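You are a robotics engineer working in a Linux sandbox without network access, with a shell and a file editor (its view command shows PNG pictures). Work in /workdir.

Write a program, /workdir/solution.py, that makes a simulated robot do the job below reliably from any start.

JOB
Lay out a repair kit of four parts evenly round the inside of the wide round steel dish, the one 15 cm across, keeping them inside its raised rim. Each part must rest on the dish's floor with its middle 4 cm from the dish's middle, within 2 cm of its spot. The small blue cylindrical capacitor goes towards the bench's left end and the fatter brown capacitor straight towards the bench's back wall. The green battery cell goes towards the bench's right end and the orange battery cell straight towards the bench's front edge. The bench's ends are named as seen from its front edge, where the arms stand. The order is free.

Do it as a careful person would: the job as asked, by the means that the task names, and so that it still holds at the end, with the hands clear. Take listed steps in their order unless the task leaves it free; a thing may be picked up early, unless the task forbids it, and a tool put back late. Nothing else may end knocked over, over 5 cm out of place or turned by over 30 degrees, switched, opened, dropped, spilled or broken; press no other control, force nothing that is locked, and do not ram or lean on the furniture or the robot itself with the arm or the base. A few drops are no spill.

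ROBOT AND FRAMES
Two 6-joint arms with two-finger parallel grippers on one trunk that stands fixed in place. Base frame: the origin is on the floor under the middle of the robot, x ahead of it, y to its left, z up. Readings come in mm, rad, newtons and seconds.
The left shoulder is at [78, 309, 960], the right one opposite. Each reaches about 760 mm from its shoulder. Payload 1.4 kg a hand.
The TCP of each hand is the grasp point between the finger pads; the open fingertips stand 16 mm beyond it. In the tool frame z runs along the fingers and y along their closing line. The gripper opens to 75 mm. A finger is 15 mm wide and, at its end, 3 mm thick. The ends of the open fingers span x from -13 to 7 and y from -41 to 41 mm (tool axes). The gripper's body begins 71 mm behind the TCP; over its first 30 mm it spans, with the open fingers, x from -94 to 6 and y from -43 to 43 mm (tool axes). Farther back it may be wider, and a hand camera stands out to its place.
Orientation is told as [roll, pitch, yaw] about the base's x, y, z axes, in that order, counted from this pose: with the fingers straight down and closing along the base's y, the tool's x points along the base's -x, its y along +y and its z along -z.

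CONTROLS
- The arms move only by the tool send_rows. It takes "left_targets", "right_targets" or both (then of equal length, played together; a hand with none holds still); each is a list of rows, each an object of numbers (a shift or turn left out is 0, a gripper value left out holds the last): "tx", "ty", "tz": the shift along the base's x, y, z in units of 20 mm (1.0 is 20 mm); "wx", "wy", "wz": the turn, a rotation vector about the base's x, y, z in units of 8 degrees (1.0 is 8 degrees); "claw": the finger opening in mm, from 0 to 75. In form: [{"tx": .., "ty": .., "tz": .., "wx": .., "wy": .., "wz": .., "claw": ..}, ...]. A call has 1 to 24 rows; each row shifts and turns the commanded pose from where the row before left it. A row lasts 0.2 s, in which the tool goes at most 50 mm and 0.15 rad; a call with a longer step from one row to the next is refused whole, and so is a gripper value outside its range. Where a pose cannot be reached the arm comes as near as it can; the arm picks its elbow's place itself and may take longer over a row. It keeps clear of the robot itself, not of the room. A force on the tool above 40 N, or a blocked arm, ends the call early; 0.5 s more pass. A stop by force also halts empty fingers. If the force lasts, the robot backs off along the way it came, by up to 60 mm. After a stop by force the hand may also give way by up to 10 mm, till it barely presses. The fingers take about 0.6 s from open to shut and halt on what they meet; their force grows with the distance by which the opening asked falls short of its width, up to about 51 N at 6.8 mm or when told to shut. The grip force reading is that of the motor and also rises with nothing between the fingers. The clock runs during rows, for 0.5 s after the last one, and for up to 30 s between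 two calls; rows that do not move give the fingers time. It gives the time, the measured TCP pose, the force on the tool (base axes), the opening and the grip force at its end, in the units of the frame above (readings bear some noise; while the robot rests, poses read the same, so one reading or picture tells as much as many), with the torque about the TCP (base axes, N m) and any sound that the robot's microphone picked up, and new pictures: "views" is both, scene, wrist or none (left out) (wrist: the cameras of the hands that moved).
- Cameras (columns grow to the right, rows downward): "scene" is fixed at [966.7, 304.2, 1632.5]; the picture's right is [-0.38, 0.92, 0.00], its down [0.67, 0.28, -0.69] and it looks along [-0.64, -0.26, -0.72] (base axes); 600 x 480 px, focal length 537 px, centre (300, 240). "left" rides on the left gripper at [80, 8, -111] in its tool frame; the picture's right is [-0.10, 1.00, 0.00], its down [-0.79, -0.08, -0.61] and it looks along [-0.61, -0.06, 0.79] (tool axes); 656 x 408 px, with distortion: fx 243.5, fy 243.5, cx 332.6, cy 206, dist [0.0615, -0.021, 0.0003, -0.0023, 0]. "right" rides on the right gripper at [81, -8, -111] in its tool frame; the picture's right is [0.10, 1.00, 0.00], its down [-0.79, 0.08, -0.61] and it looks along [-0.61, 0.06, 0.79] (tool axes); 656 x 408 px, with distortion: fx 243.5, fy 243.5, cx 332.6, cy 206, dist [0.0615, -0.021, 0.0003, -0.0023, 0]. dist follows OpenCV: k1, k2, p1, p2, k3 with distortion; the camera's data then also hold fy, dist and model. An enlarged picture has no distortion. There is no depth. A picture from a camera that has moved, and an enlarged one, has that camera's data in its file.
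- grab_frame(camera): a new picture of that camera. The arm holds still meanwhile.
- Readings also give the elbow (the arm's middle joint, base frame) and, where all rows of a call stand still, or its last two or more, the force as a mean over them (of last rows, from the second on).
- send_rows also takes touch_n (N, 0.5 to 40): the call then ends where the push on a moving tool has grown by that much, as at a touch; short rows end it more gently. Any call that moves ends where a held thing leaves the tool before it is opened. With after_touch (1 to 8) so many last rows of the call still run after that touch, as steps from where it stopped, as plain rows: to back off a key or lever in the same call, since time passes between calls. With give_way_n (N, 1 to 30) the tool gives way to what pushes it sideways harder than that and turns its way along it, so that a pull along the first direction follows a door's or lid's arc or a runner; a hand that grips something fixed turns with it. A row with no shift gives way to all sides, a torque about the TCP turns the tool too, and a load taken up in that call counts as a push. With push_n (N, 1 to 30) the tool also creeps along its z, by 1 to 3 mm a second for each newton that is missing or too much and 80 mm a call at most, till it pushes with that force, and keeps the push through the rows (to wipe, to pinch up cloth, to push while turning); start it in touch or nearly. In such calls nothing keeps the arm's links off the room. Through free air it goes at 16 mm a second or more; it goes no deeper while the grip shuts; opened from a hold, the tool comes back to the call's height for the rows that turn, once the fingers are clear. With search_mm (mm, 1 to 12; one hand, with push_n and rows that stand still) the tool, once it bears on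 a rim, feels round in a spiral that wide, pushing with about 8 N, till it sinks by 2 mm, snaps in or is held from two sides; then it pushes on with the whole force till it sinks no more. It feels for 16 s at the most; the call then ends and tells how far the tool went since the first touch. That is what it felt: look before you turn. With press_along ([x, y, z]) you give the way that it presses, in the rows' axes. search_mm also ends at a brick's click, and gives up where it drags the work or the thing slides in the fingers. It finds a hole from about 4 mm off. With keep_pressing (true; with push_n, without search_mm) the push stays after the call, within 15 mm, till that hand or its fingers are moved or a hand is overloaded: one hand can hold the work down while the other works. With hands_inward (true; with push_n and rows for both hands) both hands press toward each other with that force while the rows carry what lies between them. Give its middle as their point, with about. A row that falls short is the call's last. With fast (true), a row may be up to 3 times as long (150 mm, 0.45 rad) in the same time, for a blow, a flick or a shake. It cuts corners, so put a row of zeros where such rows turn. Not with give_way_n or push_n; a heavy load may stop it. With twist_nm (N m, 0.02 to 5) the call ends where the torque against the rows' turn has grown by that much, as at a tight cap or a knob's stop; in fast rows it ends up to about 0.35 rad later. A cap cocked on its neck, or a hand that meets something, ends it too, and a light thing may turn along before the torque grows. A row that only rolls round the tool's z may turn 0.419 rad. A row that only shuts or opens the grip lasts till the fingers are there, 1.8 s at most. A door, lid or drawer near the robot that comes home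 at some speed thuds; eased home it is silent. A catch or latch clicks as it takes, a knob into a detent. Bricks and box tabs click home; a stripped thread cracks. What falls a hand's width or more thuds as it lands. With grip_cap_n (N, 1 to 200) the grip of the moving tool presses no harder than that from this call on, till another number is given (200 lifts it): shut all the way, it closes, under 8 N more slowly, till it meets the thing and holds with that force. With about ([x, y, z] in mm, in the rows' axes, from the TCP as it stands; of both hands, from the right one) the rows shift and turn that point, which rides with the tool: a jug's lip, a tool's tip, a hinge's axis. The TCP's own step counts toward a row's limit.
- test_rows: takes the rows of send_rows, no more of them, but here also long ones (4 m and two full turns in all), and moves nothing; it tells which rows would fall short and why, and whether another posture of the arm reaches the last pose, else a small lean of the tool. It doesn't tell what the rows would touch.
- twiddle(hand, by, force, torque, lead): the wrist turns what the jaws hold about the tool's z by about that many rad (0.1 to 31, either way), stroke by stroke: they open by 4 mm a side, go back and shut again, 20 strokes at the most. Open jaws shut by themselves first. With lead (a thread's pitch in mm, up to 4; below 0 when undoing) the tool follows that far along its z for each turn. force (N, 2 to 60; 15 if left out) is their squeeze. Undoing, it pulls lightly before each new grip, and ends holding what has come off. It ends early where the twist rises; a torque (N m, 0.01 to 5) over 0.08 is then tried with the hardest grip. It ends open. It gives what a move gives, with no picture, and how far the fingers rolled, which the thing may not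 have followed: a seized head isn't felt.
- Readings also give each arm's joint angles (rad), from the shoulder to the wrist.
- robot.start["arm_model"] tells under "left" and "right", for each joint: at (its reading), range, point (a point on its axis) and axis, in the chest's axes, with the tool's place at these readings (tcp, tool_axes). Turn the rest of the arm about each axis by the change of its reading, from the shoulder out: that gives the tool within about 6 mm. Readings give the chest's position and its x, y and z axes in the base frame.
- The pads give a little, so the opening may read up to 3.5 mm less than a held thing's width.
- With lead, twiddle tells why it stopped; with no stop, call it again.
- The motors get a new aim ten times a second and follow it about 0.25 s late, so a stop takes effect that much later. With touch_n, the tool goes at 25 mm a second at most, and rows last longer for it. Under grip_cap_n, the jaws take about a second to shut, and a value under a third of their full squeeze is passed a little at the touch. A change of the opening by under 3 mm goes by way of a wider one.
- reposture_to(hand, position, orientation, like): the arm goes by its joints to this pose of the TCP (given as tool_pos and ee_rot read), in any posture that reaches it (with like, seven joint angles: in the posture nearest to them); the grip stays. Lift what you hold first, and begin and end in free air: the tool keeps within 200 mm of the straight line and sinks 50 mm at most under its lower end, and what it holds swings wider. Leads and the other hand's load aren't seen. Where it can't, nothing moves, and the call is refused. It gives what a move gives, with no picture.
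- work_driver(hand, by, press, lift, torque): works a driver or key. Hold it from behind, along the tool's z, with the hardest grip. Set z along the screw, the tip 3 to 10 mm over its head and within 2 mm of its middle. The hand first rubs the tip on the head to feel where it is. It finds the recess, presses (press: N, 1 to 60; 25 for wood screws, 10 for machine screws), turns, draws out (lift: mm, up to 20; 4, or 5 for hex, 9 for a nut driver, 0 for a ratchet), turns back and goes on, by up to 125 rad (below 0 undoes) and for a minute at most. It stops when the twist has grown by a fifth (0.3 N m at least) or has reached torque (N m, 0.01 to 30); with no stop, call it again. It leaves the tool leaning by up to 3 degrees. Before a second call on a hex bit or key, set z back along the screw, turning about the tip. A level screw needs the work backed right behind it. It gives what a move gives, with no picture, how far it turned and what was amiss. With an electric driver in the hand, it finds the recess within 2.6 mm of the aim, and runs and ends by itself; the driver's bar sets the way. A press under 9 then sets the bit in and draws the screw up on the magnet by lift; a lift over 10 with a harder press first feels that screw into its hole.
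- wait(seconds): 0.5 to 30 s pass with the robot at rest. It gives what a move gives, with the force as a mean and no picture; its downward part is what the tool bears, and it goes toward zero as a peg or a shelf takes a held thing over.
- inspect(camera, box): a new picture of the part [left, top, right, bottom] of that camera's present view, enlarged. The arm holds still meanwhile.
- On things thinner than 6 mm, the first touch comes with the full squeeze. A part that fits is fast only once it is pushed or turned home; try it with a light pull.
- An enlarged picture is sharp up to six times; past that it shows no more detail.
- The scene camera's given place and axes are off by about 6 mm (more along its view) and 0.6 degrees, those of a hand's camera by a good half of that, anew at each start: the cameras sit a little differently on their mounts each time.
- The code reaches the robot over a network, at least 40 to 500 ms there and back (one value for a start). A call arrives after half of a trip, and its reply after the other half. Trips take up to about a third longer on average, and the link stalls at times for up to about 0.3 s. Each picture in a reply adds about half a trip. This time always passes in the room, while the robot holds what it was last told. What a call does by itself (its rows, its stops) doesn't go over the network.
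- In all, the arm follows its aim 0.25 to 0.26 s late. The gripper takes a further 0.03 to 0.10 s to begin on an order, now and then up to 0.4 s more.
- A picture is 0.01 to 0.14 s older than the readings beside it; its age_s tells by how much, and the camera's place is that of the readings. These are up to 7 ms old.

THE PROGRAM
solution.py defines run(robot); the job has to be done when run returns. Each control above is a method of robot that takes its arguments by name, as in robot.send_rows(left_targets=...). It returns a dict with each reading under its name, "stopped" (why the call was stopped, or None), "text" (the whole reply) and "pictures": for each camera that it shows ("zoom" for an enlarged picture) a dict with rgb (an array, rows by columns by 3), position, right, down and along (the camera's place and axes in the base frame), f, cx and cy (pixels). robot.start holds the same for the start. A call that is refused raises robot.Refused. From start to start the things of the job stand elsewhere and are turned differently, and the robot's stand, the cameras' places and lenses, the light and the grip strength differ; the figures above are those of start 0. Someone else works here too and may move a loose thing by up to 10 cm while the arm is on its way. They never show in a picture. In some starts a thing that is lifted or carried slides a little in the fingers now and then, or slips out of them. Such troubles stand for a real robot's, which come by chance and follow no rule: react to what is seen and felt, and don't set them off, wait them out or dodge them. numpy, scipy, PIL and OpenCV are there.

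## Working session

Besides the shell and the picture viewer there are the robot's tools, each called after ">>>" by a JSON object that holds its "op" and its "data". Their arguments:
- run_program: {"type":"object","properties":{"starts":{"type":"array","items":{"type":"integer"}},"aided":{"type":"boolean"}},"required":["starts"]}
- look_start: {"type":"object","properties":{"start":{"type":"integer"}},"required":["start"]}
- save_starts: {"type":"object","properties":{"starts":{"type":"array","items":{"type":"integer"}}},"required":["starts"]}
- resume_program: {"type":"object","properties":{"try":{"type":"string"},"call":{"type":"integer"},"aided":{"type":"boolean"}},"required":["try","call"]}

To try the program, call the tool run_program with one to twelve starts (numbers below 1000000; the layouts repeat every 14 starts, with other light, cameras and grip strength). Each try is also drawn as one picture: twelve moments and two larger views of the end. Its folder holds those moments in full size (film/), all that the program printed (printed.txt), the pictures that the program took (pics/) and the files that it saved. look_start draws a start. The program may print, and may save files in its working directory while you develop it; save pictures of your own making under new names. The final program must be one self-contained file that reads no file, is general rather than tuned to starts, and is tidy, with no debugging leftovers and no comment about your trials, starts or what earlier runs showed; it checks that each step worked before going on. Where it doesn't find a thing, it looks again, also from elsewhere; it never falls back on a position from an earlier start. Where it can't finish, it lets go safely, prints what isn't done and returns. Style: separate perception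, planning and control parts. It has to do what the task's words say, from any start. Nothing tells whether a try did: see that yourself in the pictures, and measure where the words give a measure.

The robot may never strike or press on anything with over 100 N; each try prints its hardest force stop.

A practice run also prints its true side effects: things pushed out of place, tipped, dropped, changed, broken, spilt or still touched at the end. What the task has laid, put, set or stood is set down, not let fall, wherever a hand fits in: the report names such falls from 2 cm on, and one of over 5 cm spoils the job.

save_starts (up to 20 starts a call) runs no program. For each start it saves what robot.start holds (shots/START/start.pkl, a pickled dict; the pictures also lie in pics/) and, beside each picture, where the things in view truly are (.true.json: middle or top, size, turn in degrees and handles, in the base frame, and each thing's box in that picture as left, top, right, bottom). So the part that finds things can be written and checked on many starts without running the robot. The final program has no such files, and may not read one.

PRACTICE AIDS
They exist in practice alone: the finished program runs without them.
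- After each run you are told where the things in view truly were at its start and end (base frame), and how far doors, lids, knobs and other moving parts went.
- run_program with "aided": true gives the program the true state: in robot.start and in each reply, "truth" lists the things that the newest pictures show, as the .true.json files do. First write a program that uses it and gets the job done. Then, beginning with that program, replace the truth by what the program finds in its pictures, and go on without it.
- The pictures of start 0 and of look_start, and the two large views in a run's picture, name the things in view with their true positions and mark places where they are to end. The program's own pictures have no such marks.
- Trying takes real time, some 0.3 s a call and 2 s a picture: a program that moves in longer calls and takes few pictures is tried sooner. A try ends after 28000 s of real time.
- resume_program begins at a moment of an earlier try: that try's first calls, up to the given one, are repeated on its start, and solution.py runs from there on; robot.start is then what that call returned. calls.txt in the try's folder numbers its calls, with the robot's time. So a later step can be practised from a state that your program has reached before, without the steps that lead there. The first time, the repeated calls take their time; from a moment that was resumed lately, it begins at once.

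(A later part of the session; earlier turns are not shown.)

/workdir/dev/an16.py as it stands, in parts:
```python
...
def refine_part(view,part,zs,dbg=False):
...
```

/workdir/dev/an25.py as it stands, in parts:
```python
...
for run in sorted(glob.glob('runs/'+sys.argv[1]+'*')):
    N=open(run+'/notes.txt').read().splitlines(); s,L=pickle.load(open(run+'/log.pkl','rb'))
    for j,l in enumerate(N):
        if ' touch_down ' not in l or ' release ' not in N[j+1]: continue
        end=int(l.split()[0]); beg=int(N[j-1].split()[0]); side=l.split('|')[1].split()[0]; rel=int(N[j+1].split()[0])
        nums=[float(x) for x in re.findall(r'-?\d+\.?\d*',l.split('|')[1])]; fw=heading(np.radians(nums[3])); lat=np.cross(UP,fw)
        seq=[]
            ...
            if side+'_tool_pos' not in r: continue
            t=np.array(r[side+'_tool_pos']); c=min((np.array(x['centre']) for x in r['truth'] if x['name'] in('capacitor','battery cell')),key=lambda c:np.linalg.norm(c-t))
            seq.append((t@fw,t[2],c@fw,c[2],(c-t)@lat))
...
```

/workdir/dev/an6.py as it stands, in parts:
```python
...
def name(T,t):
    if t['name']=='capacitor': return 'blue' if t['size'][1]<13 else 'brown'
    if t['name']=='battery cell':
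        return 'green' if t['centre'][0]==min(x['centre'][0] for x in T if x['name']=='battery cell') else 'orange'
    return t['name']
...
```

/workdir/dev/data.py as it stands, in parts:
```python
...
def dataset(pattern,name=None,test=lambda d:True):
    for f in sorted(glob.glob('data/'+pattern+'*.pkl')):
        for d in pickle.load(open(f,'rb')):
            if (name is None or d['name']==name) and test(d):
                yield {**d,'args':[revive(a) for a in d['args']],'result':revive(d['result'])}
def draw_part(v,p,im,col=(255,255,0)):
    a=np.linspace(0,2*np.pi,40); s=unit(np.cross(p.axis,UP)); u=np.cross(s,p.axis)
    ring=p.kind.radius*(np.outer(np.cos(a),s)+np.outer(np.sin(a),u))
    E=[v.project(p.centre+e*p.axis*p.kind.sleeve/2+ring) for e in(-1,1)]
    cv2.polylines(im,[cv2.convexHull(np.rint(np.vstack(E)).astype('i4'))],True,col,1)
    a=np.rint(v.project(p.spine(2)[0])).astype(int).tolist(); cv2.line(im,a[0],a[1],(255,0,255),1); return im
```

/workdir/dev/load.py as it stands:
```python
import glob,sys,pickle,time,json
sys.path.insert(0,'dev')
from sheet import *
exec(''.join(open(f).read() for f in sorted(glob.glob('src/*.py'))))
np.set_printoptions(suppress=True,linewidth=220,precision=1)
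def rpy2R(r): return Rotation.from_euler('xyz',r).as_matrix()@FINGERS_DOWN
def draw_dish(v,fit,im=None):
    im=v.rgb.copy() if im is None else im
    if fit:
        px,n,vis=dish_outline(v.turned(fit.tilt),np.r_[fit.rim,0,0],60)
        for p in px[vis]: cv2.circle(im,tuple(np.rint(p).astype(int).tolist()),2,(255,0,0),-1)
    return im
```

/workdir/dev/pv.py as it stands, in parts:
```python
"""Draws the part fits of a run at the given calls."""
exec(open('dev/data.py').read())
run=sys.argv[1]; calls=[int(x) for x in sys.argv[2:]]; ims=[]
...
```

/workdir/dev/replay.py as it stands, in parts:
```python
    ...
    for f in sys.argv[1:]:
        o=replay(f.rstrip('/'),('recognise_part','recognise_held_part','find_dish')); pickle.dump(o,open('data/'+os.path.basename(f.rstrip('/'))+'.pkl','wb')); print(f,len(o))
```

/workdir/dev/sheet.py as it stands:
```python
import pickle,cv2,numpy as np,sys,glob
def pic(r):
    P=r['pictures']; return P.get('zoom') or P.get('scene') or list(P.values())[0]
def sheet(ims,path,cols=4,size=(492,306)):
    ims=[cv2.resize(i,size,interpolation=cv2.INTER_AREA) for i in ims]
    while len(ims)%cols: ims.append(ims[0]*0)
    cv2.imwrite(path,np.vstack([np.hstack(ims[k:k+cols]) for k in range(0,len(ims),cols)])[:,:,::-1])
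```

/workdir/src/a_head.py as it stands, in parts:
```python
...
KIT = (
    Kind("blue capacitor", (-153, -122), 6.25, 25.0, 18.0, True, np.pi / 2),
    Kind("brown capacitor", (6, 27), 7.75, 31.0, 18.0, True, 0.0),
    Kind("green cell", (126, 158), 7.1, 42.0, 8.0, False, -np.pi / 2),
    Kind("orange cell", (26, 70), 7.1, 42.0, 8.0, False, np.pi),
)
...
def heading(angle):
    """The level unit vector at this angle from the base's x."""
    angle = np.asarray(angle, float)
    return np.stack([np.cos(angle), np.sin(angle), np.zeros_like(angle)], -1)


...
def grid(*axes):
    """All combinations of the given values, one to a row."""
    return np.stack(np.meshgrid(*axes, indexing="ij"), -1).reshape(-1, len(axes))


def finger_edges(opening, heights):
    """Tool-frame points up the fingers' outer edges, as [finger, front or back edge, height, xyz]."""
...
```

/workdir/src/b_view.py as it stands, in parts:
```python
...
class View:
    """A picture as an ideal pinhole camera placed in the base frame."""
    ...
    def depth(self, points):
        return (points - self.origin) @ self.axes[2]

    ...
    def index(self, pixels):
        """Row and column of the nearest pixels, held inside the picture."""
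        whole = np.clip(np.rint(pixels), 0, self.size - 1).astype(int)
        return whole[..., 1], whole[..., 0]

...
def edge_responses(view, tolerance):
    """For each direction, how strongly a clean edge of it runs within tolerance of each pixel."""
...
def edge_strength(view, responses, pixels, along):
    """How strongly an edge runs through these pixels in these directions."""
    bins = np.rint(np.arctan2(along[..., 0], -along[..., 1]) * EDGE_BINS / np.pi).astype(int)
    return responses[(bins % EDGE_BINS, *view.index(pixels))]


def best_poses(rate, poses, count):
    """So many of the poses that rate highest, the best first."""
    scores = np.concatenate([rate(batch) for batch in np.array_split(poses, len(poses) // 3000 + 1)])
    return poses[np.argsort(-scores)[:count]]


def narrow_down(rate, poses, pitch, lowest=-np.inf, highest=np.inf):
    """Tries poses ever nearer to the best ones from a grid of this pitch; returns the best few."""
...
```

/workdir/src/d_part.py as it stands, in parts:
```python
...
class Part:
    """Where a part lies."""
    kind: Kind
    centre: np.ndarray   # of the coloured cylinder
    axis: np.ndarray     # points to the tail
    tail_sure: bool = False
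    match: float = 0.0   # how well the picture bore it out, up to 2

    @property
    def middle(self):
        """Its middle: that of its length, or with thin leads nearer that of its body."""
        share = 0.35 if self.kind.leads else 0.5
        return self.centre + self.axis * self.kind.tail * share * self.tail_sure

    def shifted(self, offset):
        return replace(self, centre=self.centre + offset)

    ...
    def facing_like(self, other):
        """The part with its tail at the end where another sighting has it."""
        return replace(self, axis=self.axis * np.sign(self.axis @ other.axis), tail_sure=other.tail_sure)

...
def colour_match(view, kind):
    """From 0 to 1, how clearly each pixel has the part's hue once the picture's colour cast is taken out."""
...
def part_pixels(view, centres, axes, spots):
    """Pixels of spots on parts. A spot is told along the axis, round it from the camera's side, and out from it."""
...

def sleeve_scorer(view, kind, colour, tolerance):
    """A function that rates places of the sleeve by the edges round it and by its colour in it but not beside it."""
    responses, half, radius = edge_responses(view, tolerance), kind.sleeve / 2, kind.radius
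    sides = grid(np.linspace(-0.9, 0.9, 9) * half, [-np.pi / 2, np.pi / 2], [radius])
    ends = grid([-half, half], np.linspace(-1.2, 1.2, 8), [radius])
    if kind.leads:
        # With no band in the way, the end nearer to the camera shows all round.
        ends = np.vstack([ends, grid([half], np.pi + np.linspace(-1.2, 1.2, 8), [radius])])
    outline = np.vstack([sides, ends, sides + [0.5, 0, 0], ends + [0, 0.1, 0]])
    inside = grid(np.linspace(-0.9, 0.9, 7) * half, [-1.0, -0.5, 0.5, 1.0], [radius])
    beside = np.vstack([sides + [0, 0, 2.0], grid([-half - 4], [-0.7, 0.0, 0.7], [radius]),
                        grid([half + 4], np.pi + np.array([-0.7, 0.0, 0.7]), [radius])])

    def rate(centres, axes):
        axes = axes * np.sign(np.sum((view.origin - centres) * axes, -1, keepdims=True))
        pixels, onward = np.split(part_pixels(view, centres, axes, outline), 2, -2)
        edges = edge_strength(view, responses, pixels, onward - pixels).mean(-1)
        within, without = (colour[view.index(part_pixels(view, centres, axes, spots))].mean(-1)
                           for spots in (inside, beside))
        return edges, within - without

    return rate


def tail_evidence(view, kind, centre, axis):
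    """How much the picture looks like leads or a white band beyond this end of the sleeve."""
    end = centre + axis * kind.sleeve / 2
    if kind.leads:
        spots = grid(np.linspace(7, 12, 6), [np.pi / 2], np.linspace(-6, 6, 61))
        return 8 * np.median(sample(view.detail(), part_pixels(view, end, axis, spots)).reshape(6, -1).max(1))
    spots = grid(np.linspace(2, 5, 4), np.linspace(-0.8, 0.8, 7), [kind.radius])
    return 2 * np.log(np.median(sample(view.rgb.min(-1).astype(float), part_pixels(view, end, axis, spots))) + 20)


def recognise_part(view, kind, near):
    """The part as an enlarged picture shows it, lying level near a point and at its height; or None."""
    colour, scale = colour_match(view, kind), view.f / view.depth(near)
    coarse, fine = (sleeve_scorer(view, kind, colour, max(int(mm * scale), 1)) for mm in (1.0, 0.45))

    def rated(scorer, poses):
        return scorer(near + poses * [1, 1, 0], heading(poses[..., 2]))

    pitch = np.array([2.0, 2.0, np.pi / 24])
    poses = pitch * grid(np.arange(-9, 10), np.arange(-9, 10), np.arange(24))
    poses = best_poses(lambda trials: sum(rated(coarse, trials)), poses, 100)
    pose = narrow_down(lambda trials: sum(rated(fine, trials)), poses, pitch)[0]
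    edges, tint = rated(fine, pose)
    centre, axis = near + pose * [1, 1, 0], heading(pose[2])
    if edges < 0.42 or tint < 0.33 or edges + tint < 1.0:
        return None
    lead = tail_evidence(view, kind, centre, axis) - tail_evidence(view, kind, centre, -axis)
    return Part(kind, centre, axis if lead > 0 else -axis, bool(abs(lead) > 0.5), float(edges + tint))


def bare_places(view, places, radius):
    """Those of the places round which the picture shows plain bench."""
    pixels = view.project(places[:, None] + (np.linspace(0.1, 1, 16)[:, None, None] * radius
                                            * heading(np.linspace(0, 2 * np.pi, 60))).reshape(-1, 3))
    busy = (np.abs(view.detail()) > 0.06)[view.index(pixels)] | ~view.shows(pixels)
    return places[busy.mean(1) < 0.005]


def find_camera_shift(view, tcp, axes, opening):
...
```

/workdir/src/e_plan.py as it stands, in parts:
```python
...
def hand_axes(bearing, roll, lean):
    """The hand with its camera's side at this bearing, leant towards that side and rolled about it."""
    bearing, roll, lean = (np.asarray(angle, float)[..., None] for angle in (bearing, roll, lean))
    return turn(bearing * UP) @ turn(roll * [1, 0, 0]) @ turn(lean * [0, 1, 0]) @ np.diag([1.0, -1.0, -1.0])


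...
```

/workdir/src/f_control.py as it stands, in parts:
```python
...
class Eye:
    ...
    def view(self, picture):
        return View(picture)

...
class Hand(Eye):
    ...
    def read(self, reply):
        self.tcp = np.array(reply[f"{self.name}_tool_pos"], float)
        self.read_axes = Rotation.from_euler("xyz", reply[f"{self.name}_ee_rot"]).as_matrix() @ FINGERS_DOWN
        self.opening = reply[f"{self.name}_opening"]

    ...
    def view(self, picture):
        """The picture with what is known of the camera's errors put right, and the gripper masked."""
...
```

View /workdir/dev/a.png

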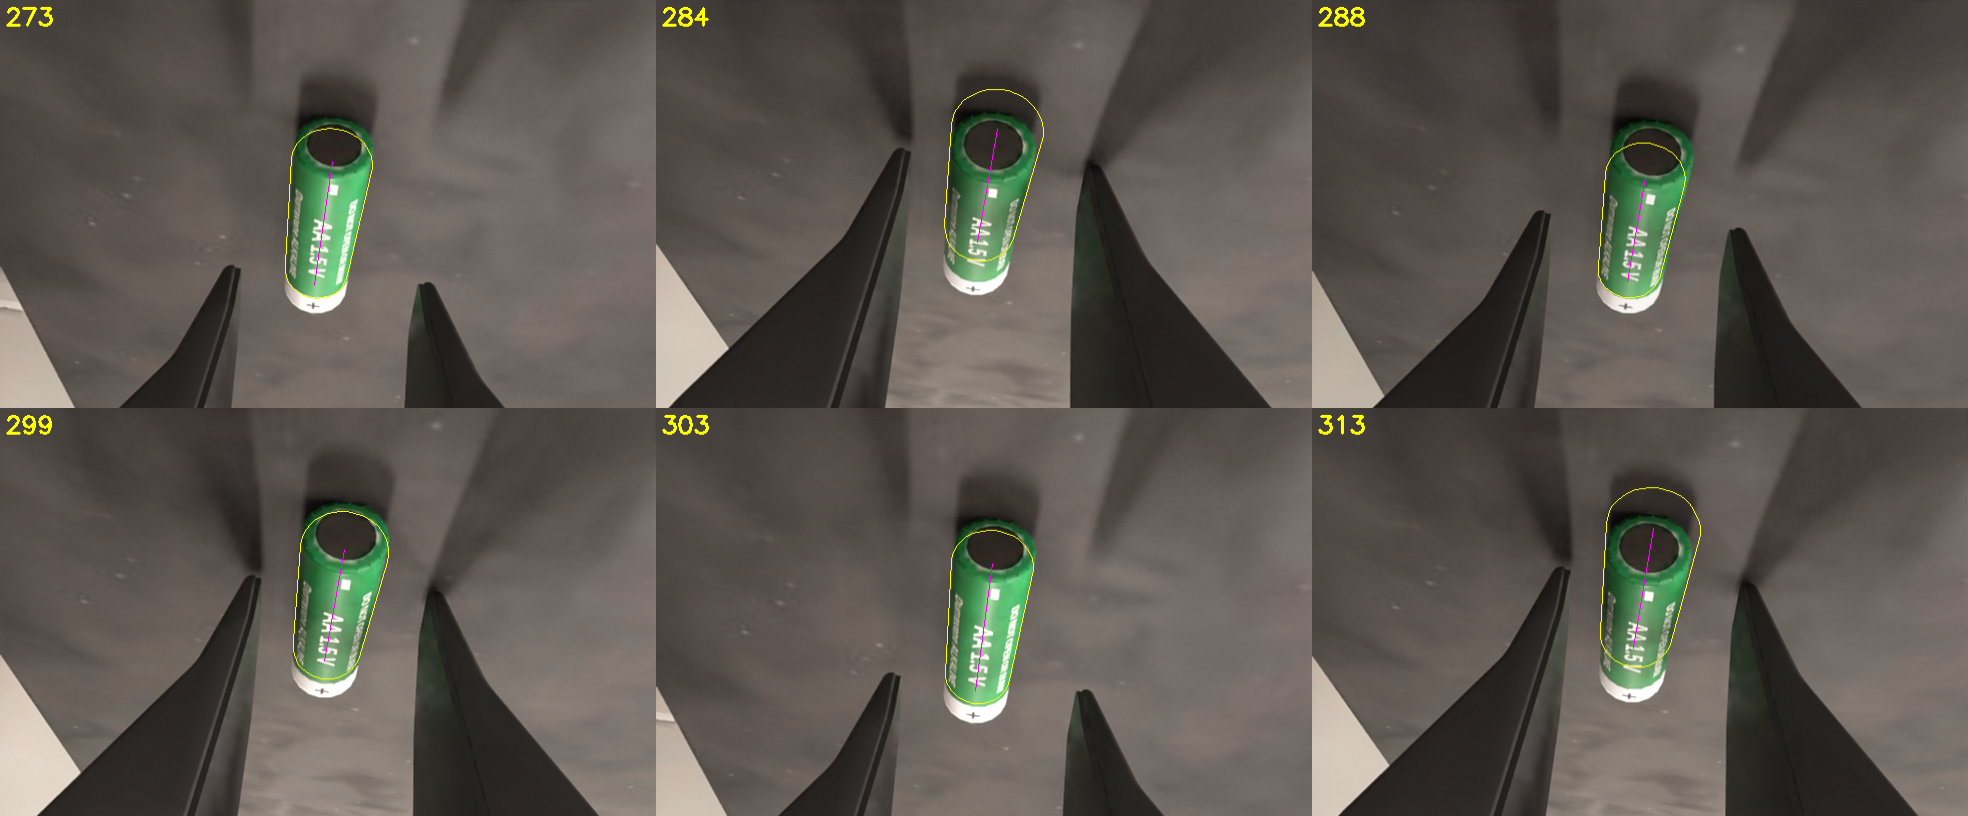

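```bash
cd /workdir && (for r in 010_start8 010_start9 010_start11 009_start7; do python dev/replay.py runs/$r; done & for r in 010_start13 010_start3 009_start9; do python dev/replay.py runs/$r; done; wait) | grep runs; cat > dev/an26.py <<'E'
"""Collects the hand views of bench picks with the floor that was felt afterwards."""
exec(open('dev/data.py').read())
import re
out=[]
for f in sorted(glob.glob('data/0*.pkl')):
    run=f[5:-4]
    if run<'008': continue
    N=open('runs/'+run+'/notes.txt').read().splitlines()
    T=[(int(l.split()[0]),l) for j,l in enumerate(N) if ' touch_down ' in l and (' grip ' in N[j+1]+N[j+2])]
    trav=[int(l.split()[0]) for l in N if ' travel ' in l]
    D=list(dataset(run,'recognise_part',lambda d:d['camera']!='scene'))
    for c,l in T:
        t0=max(t for t in trav if t<c); V=[d for d in D if t0<d['call']<=c+1]
        nums=[float(x) for x in re.findall(r'-?\d+\.?\d*',l.split('|')[1])]; tcp,a,o=np.array(nums[:3]),np.radians(nums[3:6]),nums[6]
        floor=(tcp+finger_edges(o,[0.]).reshape(-1,3)@hand_axes(*a).T)[:,2].min()
        for d in V:
            v,k,near=d['args']
            if d['result'] is None and not any(e['call']==d['call']+1 for e in V): continue
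            h=v.pivot[2]-tcp[2]; tr=min((t for t in d['truth'] if t['name'] in('capacitor','battery cell')),key=lambda t:np.linalg.norm(np.array(t['centre'])[:2]-near[:2]))
            out.append(dict(run=run,call=d['call'],view=v.__dict__,kind=KIT.index(k),near=near,old=None if d['result'] is None else (d['result'].centre,d['result'].axis,d['result'].match),floor=floor,h=h,yaw=tr['yaw'],tz=tr['centre'][2],pick=c))
pickle.dump(out,open('data/picks.p','wb')); print(len(out))
E
python dev/an26.py
```

```text
runs/010_start13 67
runs/010_start8 68
runs/010_start3 67
runs/010_start9 97
runs/010_start11 63
runs/009_start9 106
runs/009_start7 71
267
```

```bash
cd /workdir && cat > dev/an27.py <<'E'
exec(open('dev/an16.py').read().split("if __name__")[0])
def rec4(view, kind, near, lim=22.):
    colour, scale = colour_match(view, kind), view.f / view.depth(near)
    coarse, fine = (sleeve_scorer(view, kind, colour, max(int(mm * scale), 1)) for mm in (1.0, 0.45))
    def placed(poses):
        level = near + poses[..., :3] * [1, 1, 0]
        return level + (view.origin - level) * poses[..., 3:] / (view.origin[2] - near[2]), heading(poses[..., 2])
    pitch = np.array([2.0, 2.0, np.pi / 24, 12.0])
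    poses = pitch * grid(np.arange(-9, 10), np.arange(-9, 10), np.arange(24), [0])
    poses = best_poses(lambda trials: sum(coarse(*placed(trials))), poses, 100)
    limits=np.array([99,99,99,lim])
    poses = narrow_down(lambda trials: sum(fine(*placed(trials))), poses, pitch,-limits,limits)
    pose=poses[0].copy(); pose[3]=poses[:,3].mean()
    edges, tint = fine(*placed(poses[0])); centre,axis=placed(pose)
    lead = tail_evidence(view, kind, centre, axis) - tail_evidence(view, kind, centre, -axis)
    return Part(kind, centre, axis if lead > 0 else -axis, bool(abs(lead) > 0.5), float(edges + tint)),edges,tint,abs(lead)
if __name__=='__main__':
    D=pickle.load(open('data/picks.p','rb')); part=int(sys.argv[1]); out=[]
    for d in D[part::2]:
        v=View.__new__(View); v.__dict__.update(d['view']); k=KIT[d['kind']]
        t=time.time(); p,e,ti,lead=rec4(v,k,d['near']); t=time.time()-t; q,res=refine_part(v,p,10.)
        q=q.facing_like(p); lead2=tail_evidence(v,k,q.centre,q.axis)-tail_evidence(v,k,q.centre,-q.axis)
        out.append({**{a:b for a,b in d.items() if a!='view'},'origin':v.origin,'p':(p.centre,p.axis,e,ti,lead),'q':(q.centre,q.axis,res,lead2),'t':t})
    pickle.dump(out,open('data/picks_%d.p'%part,'wb'))
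E
python dev/an27.py 0 & python dev/an27.py 1; wait; cat > dev/an28.py <<'E'
exec(open('dev/load.py').read())
D=sum((pickle.load(open('data/picks_%d.p'%i,'rb')) for i in(0,1)),[])
print('t',np.mean([d['t'] for d in D]))
for name,lo,hi in(('hover',45,200),('appr',8,45),('touch',-20,8)):
  for k in range(4):
   for side in(1,-1):
    S=[d for d in D if lo<d['h']<=hi and d['kind']==k and np.sign((d['origin']-d['near'])@heading(np.radians(d['yaw'])))==side]
    if not S: continue
    r=KIT[k].radius; z0=np.array([d['near'][2]-r-d['floor'] for d in S]); zp=np.array([d['p'][0][2]-r-d['floor'] for d in S]); zq=np.array([d['q'][0][2]-r-d['floor'] for d in S])
    tr=[heading(np.radians(d['yaw'])) for d in S]
    l1=np.array([np.sign(d['p'][1]@t)*d['p'][4] for d,t in zip(S,tr)]); l2=np.array([np.sign(d['q'][1]@t)*d['q'][3] for d,t in zip(S,tr)])
    old=[d['old'][1]@t>0 for d,t in zip(S,tr) if d['old']]
    print(name,KIT[k].name[:3],'%+d'%side,'n%2d'%len(S),'z0 %4.1f±%.1f'%(z0.mean(),z0.std()),'search %4.1f±%.1f'%(zp.mean(),zp.std()),'refined %4.1f±%.1f'%(zq.mean(),zq.std()),'min match %.2f (old %.2f)'%(min(d['p'][2]+d['p'][3] for d in S),min(d['old'][2] if d['old'] else 0 for d in S)),'tail wrong old %d new %d,%d sure-wrong %d,%d unsure %d'%(len(old)-sum(old),(l1<0).sum(),(l2<0).sum(),(l1<-.5).sum(),(l2<-.5).sum(),(abs(l2)<.5).sum()))
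E
python dev/an28.py
```

```text
t 0.8534054256110603
hover blu +1 n23 z0  1.6±3.0 search -1.0±2.7 refined -0.4±3.4 min match 1.63 (old 0.00) tail wrong old 0 new 0,1 sure-wrong 0,0 unsure 1
hover blu -1 n 4 z0 -0.0±0.5 search -6.6±2.9 refined -6.2±2.2 min match 1.70 (old 0.00) tail wrong old 0 new 0,0 sure-wrong 0,0 unsure 0
hover bro +1 n13 z0  0.5±2.8 search  2.3±3.6 refined  3.6±3.7 min match 1.55 (old 0.00) tail wrong old 0 new 0,0 sure-wrong 0,0 unsure 0
hover bro -1 n12 z0  3.9±2.5 search -6.7±3.2 refined -5.9±4.7 min match 1.57 (old 0.00) tail wrong old 0 new 0,0 sure-wrong 0,0 unsure 0
hover gre +1 n22 z0  1.4±3.1 search -1.7±2.5 refined -5.2±3.5 min match 1.57 (old 0.00) tail wrong old 1 new 0,0 sure-wrong 0,0 unsure 0
hover gre -1 n 6 z0  1.5±2.2 search  5.4±2.7 refined  5.7±2.7 min match 1.73 (old 0.00) tail wrong old 0 new 0,0 sure-wrong 0,0 unsure 0
hover ora +1 n18 z0  1.1±3.1 search  0.5±2.6 refined -2.0±2.7 min match 1.51 (old 0.00) tail wrong old 1 new 1,1 sure-wrong 1,1 unsure 0
hover ora -1 n10 z0 -1.1±1.9 search  3.2±3.3 refined  2.1±4.1 min match 1.73 (old 0.00) tail wrong old 0 new 0,0 sure-wrong 0,0 unsure 0
appr blu +1 n19 z0  0.8±3.4 search -1.4±2.7 refined -0.6±2.8 min match 1.49 (old 0.00) tail wrong old 0 new 0,0 sure-wrong 0,0 unsure 0
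appr blu -1 n 2 z0 -0.0±0.5 search -8.7±2.7 refined -6.0±2.6 min match 1.68 (old 0.00) tail wrong old 0 new 0,0 sure-wrong 0,0 unsure 0
appr bro +1 n 8 z0  0.3±2.6 search  0.5±4.3 refined  2.3±2.8 min match 1.58 (old 0.00) tail wrong old 0 new 0,0 sure-wrong 0,0 unsure 0
appr bro -1 n 9 z0  2.7±2.6 search -4.2±2.4 refined -2.1±3.0 min match 1.14 (old 0.00) tail wrong old 0 new 3,0 sure-wrong 0,0 unsure 4
appr gre +1 n19 z0  1.0±2.9 search -2.8±2.4 refined -6.1±4.2 min match 1.54 (old 0.00) tail wrong old 4 new 0,0 sure-wrong 0,0 unsure 0
appr gre -1 n 8 z0  1.4±1.7 search  3.0±2.0 refined -4.9±5.4 min match 1.61 (old 0.00) tail wrong old 0 new 0,0 sure-wrong 0,0 unsure 0
appr ora +1 n16 z0  1.4±3.3 search  0.0±2.2 refined -1.5±2.1 min match 1.56 (old 0.00) tail wrong old 5 new 3,4 sure-wrong 3,3 unsure 2
appr ora -1 n 7 z0 -1.5±1.9 search -0.4±3.6 refined -0.3±3.7 min match 1.69 (old 0.00) tail wrong old 0 new 0,0 sure-wrong 0,0 unsure 0
touch blu +1 n16 z0  0.1±0.3 search -3.2±2.2 refined -1.4±2.1 min match 1.19 (old 0.00) tail wrong old 0 new 0,0 sure-wrong 0,0 unsure 0
touch blu -1 n 2 z0  0.3±0.4 search -8.7±0.1 refined -5.6±1.5 min match 1.72 (old 0.00) tail wrong old 0 new 0,0 sure-wrong 0,0 unsure 0
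touch bro +1 n 5 z0  0.3±0.8 search -0.9±1.7 refined -0.8±2.8 min match 1.35 (old 0.00) tail wrong old 0 new 1,1 sure-wrong 1,1 unsure 0
touch bro -1 n 6 z0  0.2±0.3 search -2.9±1.9 refined -1.0±1.4 min match 1.18 (old 0.00) tail wrong old 0 new 0,1 sure-wrong 0,0 unsure 5
touch gre +1 n20 z0  0.4±0.9 search -4.7±4.5 refined -4.8±5.0 min match 1.33 (old 0.00) tail wrong old 3 new 1,1 sure-wrong 0,0 unsure 5
touch gre -1 n 4 z0  0.3±0.3 search  1.3±3.2 refined -4.7±4.8 min match 1.61 (old 0.00) tail wrong old 0 new 0,0 sure-wrong 0,0 unsure 0
touch ora +1 n14 z0  1.0±1.5 search -2.2±2.7 refined -3.4±3.6 min match 1.52 (old 0.00) tail wrong old 8 new 3,4 sure-wrong 2,3 unsure 2
touch ora -1 n 4 z0  0.1±0.1 search  0.5±2.2 refined -0.4±2.1 min match 1.70 (old 0.00) tail wrong old 0 new 0,0 sure-wrong 0,0 unsure 0
```

```bash
cd /workdir && cat > dev/an29.py <<'E'
exec(open('dev/data.py').read())
V={(d['run'],d['call']):d['view'] for d in pickle.load(open('data/picks.p','rb'))}
D=sum((pickle.load(open('data/picks_%d.p'%i,'rb')) for i in(0,1)),[]); ims=[]
bad=[d for d in D if d['p'][1]@heading(np.radians(d['yaw']))<0 or d['p'][2]+d['p'][3]<1.35]
for d in bad[:12]:
    v=View.__new__(View); v.__dict__.update(V[d['run'],d['call']]); im=v.rgb.copy(); p=Part(KIT[d['kind']],*d['p'][:2]); draw_part(v,p,im)
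    cv2.putText(im,'%s %d %.2f %.2f l%.1f'%(d['run'],d['call'],*d['p'][2:]),(5,25),0,0.8,(255,255,0),2); ims.append(im)
print(len(bad)); sheet(ims,'dev/a.png',cols=4,size=(492,306))
E
python dev/an29.py
```

```text
20
```

View /workdir/dev/a.png

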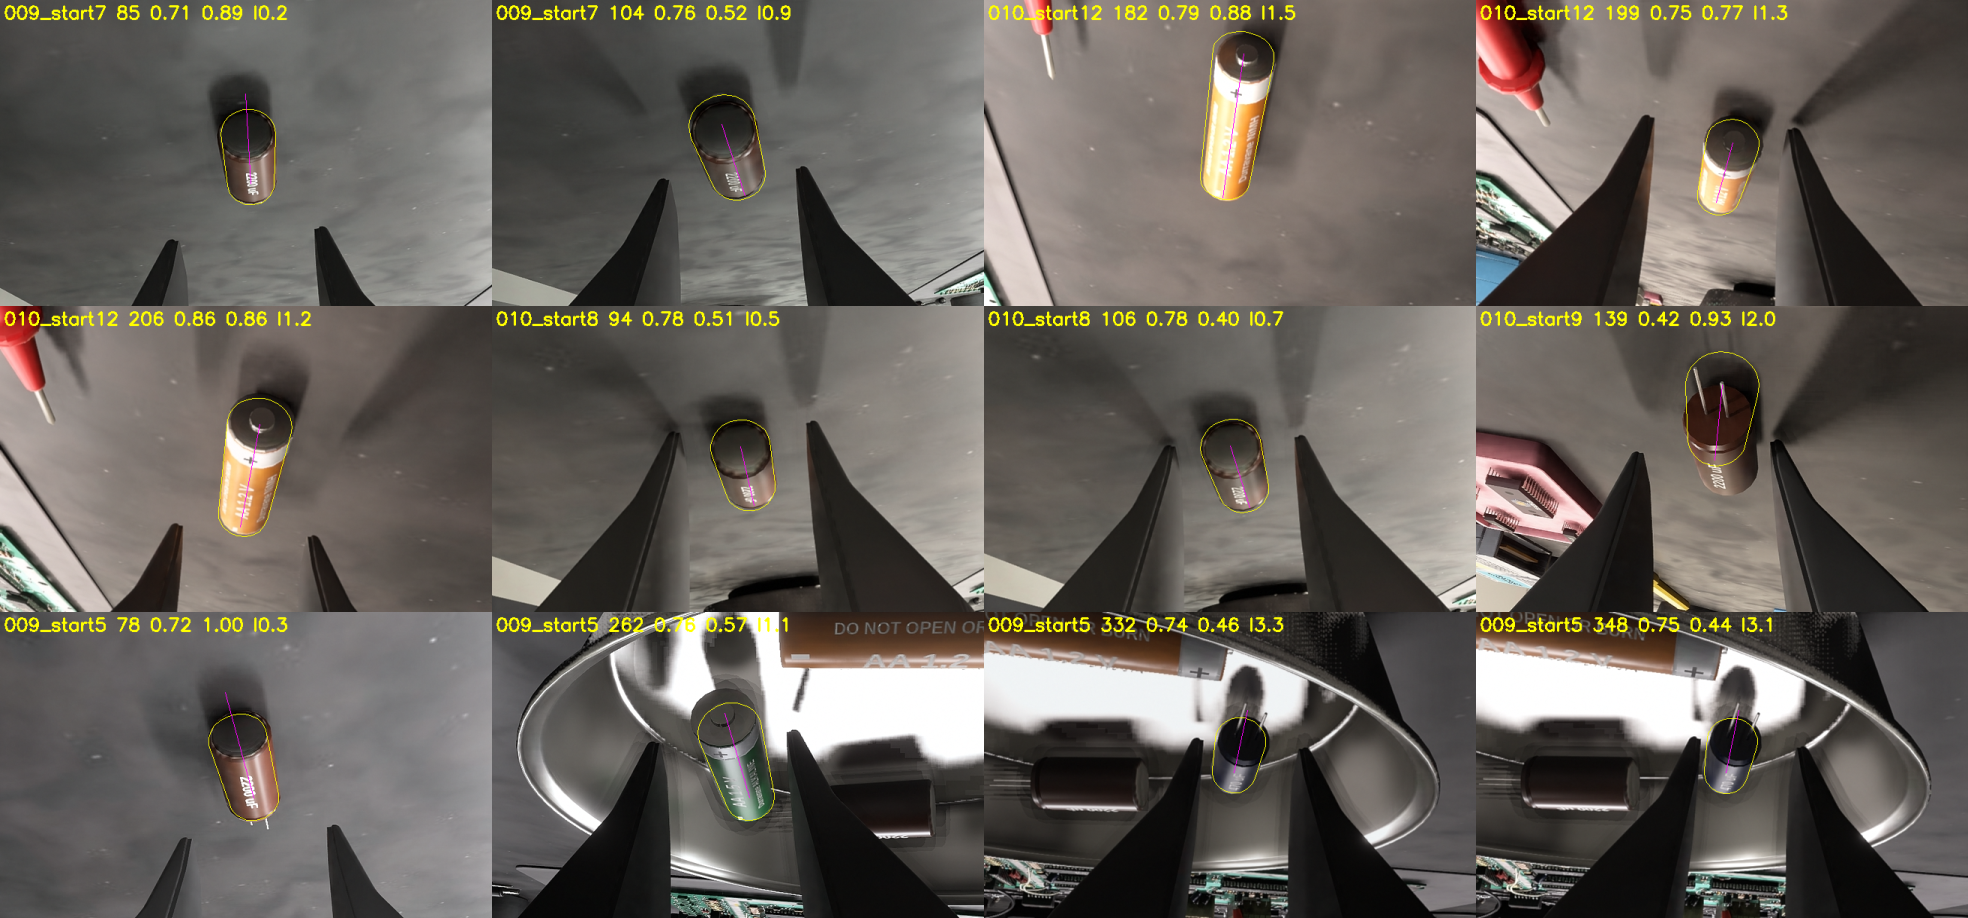

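```bash
cd /workdir && python - <<'E'
p='src/d_part.py'; s=open(p).read()
a=s.index("def sleeve_scorer"); b=s.index("def tail_evidence")
s=s[:a]+'''def sleeve_scorer(view, kind, colour, band, tolerance):
    """A function that rates places of the sleeve by the edges round it and by its colour in it but not beside it.

    A white band of this length lies at the end towards the camera, or below 0 at the far end.
    """
    responses, half, radius = edge_responses(view, tolerance), kind.sleeve / 2, kind.radius
    far, near, arc = min(-half, band - half), max(half, band + half), np.linspace(-1.2, 1.2, 8)
    sides = grid(np.linspace(far + 2, near - 2, 9), [-np.pi / 2, np.pi / 2], [radius])
    rings = np.vstack([grid(np.unique([far, -half, half, near]), arc, [radius]), grid([near], np.pi + arc, [radius])])
    outline = np.vstack([sides, rings, sides + [0.5, 0, 0], rings + [0, 0.1, 0]])
    inside = grid(np.linspace(-0.9, 0.9, 7) * half, [-1.0, -0.5, 0.5, 1.0], [radius])
    beside = np.vstack([sides + [0, 0, 2.0], grid([-half - 4], [-0.7, 0.0, 0.7], [radius]),
                        grid([half + 4], np.pi * (band <= 0) + np.array([-0.7, 0.0, 0.7]), [radius])])

    def rate(centres, axes):
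        axes = axes * np.sign(np.sum((view.origin - centres) * axes, -1, keepdims=True))
        pixels, onward = np.split(part_pixels(view, centres, axes, outline), 2, -2)
        edges = edge_strength(view, responses, pixels, onward - pixels).mean(-1)
        within, without = (colour[view.index(part_pixels(view, centres, axes, spots))].mean(-1)
                           for spots in (inside, beside))
        return edges, within - without

    return rate


'''+s[b:]
a=s.index("def recognise_part"); b=s.index("def bare_places")
s=s[:a]+'''def recognise_part(view, kind, near):
    """The part as an enlarged picture shows it, lying level near a point and at its height; or None."""
    colour, scale = colour_match(view, kind), view.f / view.depth(near)

    def placed(poses):
        """A pose is a level shift from the point, a heading, and a rise along the line of sight."""
        level = near + poses[..., :3] * [1, 1, 0]
        return level + (view.origin - level) * poses[..., 3:] / (view.origin - near)[2], heading(poses[..., 2])

    def search(band):
        coarse, fine = (sleeve_scorer(view, kind, colour, band, max(int(mm * scale), 1)) for mm in (1.0, 0.45))
        pitch, limits = np.array([2.0, 2.0, np.pi / 24, 12.0]), np.array([30.0, 30.0, np.inf, 22.0])
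        poses = pitch * grid(np.arange(-9, 10), np.arange(-9, 10), np.arange(24), [0])
        poses = best_poses(lambda trials: sum(coarse(*placed(trials))), poses, 100)
        poses = narrow_down(lambda trials: sum(fine(*placed(trials))), poses, pitch, -limits, limits)
        return *fine(*placed(poses[0])), np.r_[poses[0, :3], poses[:, 3].mean()]

    edges, tint, pose = max(map(search, [0.0] if kind.leads else [kind.tail, -kind.tail]),
                            key=lambda fit: fit[0] + fit[1])
    if edges < 0.42 or tint < 0.33 or edges + tint < 1.0:
        return None
    centre, axis = placed(pose)
    lead = tail_evidence(view, kind, centre, axis) - tail_evidence(view, kind, centre, -axis)
    return Part(kind, near + pose[:3] * [1, 1, 0], axis if lead > 0 else -axis, bool(abs(lead) > 0.5),
                float(edges + tint), float(pose[3]))


'''+s[b:]
s=s.replace('''    match: float = 0.0   # how well the picture bore it out, up to 2
''','''    match: float = 0.0   # how well the picture bore it out, up to 2
    rise: float = 0.0    # how much higher its size in the picture would put it
''')
open(p,'w').write(s)
E
cat > dev/an27.py <<'E'
exec(open('dev/data.py').read())
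D=pickle.load(open('data/picks.p','rb')); part=int(sys.argv[1]); out=[]
for d in D[part::2]:
    v=View.__new__(View); v.__dict__.update(d['view']); k=KIT[d['kind']]
    t=time.time(); p=recognise_part(v,k,d['near']); t=time.time()-t
    if p is None: print('none',d['run'],d['call'],d['old']); continue
    c=p.centre+(v.origin-p.centre)*p.rise/(v.origin-p.centre)[2]; lead=tail_evidence(v,k,c,p.axis)-tail_evidence(v,k,c,-p.axis)
    out.append({**{a:b for a,b in d.items() if a!='view'},'origin':v.origin,'p':(c,p.axis,p.match,0,lead),'q':(c,p.axis,0,lead),'t':t})
pickle.dump(out,open('data/picks_%d.p'%part,'wb'))
E
python dev/an27.py 0 & python dev/an27.py 1; wait; python dev/an28.py | sed 's/refined [^m]*//'
```

```text
t 1.3983509772725766
hover blu +1 n23 z0  1.6±3.0 search -0.9±2.7 min match 1.62 (old 0.00) tail wrong old 0 new 0,0 sure-wrong 0,0 unsure 0
hover blu -1 n 4 z0 -0.0±0.5 search -8.2±1.0 min match 1.68 (old 0.00) tail wrong old 0 new 0,0 sure-wrong 0,0 unsure 0
hover bro +1 n13 z0  0.5±2.8 search  1.7±3.1 min match 1.55 (old 0.00) tail wrong old 0 new 0,0 sure-wrong 0,0 unsure 0
hover bro -1 n12 z0  3.9±2.5 search -6.9±3.3 min match 1.57 (old 0.00) tail wrong old 0 new 0,0 sure-wrong 0,0 unsure 1
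hover gre +1 n22 z0  1.4±3.1 search -5.0±2.1 min match 1.51 (old 0.00) tail wrong old 1 new 0,0 sure-wrong 0,0 unsure 0
hover gre -1 n 6 z0  1.5±2.2 search  0.8±3.1 min match 1.68 (old 0.00) tail wrong old 0 new 0,0 sure-wrong 0,0 unsure 0
hover ora +1 n18 z0  1.1±3.1 search -3.2±3.3 min match 1.46 (old 0.00) tail wrong old 1 new 0,0 sure-wrong 0,0 unsure 0
hover ora -1 n10 z0 -1.1±1.9 search -2.1±3.1 min match 1.68 (old 0.00) tail wrong old 0 new 0,0 sure-wrong 0,0 unsure 0
appr blu +1 n19 z0  0.8±3.4 search -1.9±2.6 min match 1.49 (old 0.00) tail wrong old 0 new 0,0 sure-wrong 0,0 unsure 1
appr blu -1 n 2 z0 -0.0±0.5 search -9.2±3.7 min match 1.67 (old 0.00) tail wrong old 0 new 0,0 sure-wrong 0,0 unsure 0
appr bro +1 n 8 z0  0.3±2.6 search  0.6±4.3 min match 1.59 (old 0.00) tail wrong old 0 new 0,0 sure-wrong 0,0 unsure 0
appr bro -1 n 9 z0  2.7±2.6 search -3.8±2.8 min match 1.14 (old 0.00) tail wrong old 0 new 2,2 sure-wrong 0,0 unsure 4
appr gre +1 n19 z0  1.0±2.9 search -4.1±2.2 min match 1.57 (old 0.00) tail wrong old 4 new 0,0 sure-wrong 0,0 unsure 0
appr gre -1 n 8 z0  1.4±1.7 search  2.3±1.8 min match 1.64 (old 0.00) tail wrong old 0 new 0,0 sure-wrong 0,0 unsure 0
appr ora +1 n16 z0  1.4±3.3 search -3.2±3.7 min match 1.46 (old 0.00) tail wrong old 5 new 1,1 sure-wrong 1,1 unsure 2
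appr ora -1 n 7 z0 -1.5±1.9 search -2.8±3.2 min match 1.69 (old 0.00) tail wrong old 0 new 0,0 sure-wrong 0,0 unsure 0
touch blu +1 n16 z0  0.1±0.3 search -3.0±2.3 min match 1.19 (old 0.00) tail wrong old 0 new 0,0 sure-wrong 0,0 unsure 0
touch blu -1 n 2 z0  0.3±0.4 search -9.0±0.2 min match 1.72 (old 0.00) tail wrong old 0 new 0,0 sure-wrong 0,0 unsure 0
touch bro +1 n 5 z0  0.3±0.8 search -1.0±1.8 min match 1.36 (old 0.00) tail wrong old 0 new 1,1 sure-wrong 1,1 unsure 0
touch bro -1 n 6 z0  0.2±0.3 search -3.0±1.9 min match 1.19 (old 0.00) tail wrong old 0 new 0,0 sure-wrong 0,0 unsure 1
touch gre +1 n20 z0  0.4±0.9 search -3.9±3.1 min match 1.33 (old 0.00) tail wrong old 3 new 1,1 sure-wrong 0,0 unsure 3
touch gre -1 n 4 z0  0.3±0.3 search  2.2±1.1 min match 1.67 (old 0.00) tail wrong old 0 new 0,0 sure-wrong 0,0 unsure 0
touch ora +1 n14 z0  1.0±1.5 search -3.0±2.9 min match 1.38 (old 0.00) tail wrong old 8 new 2,2 sure-wrong 1,1 unsure 2
touch ora -1 n 4 z0  0.1±0.1 search -1.5±2.4 min match 1.62 (old 0.00) tail wrong old 0 new 0,0 sure-wrong 0,0 unsure 0
```

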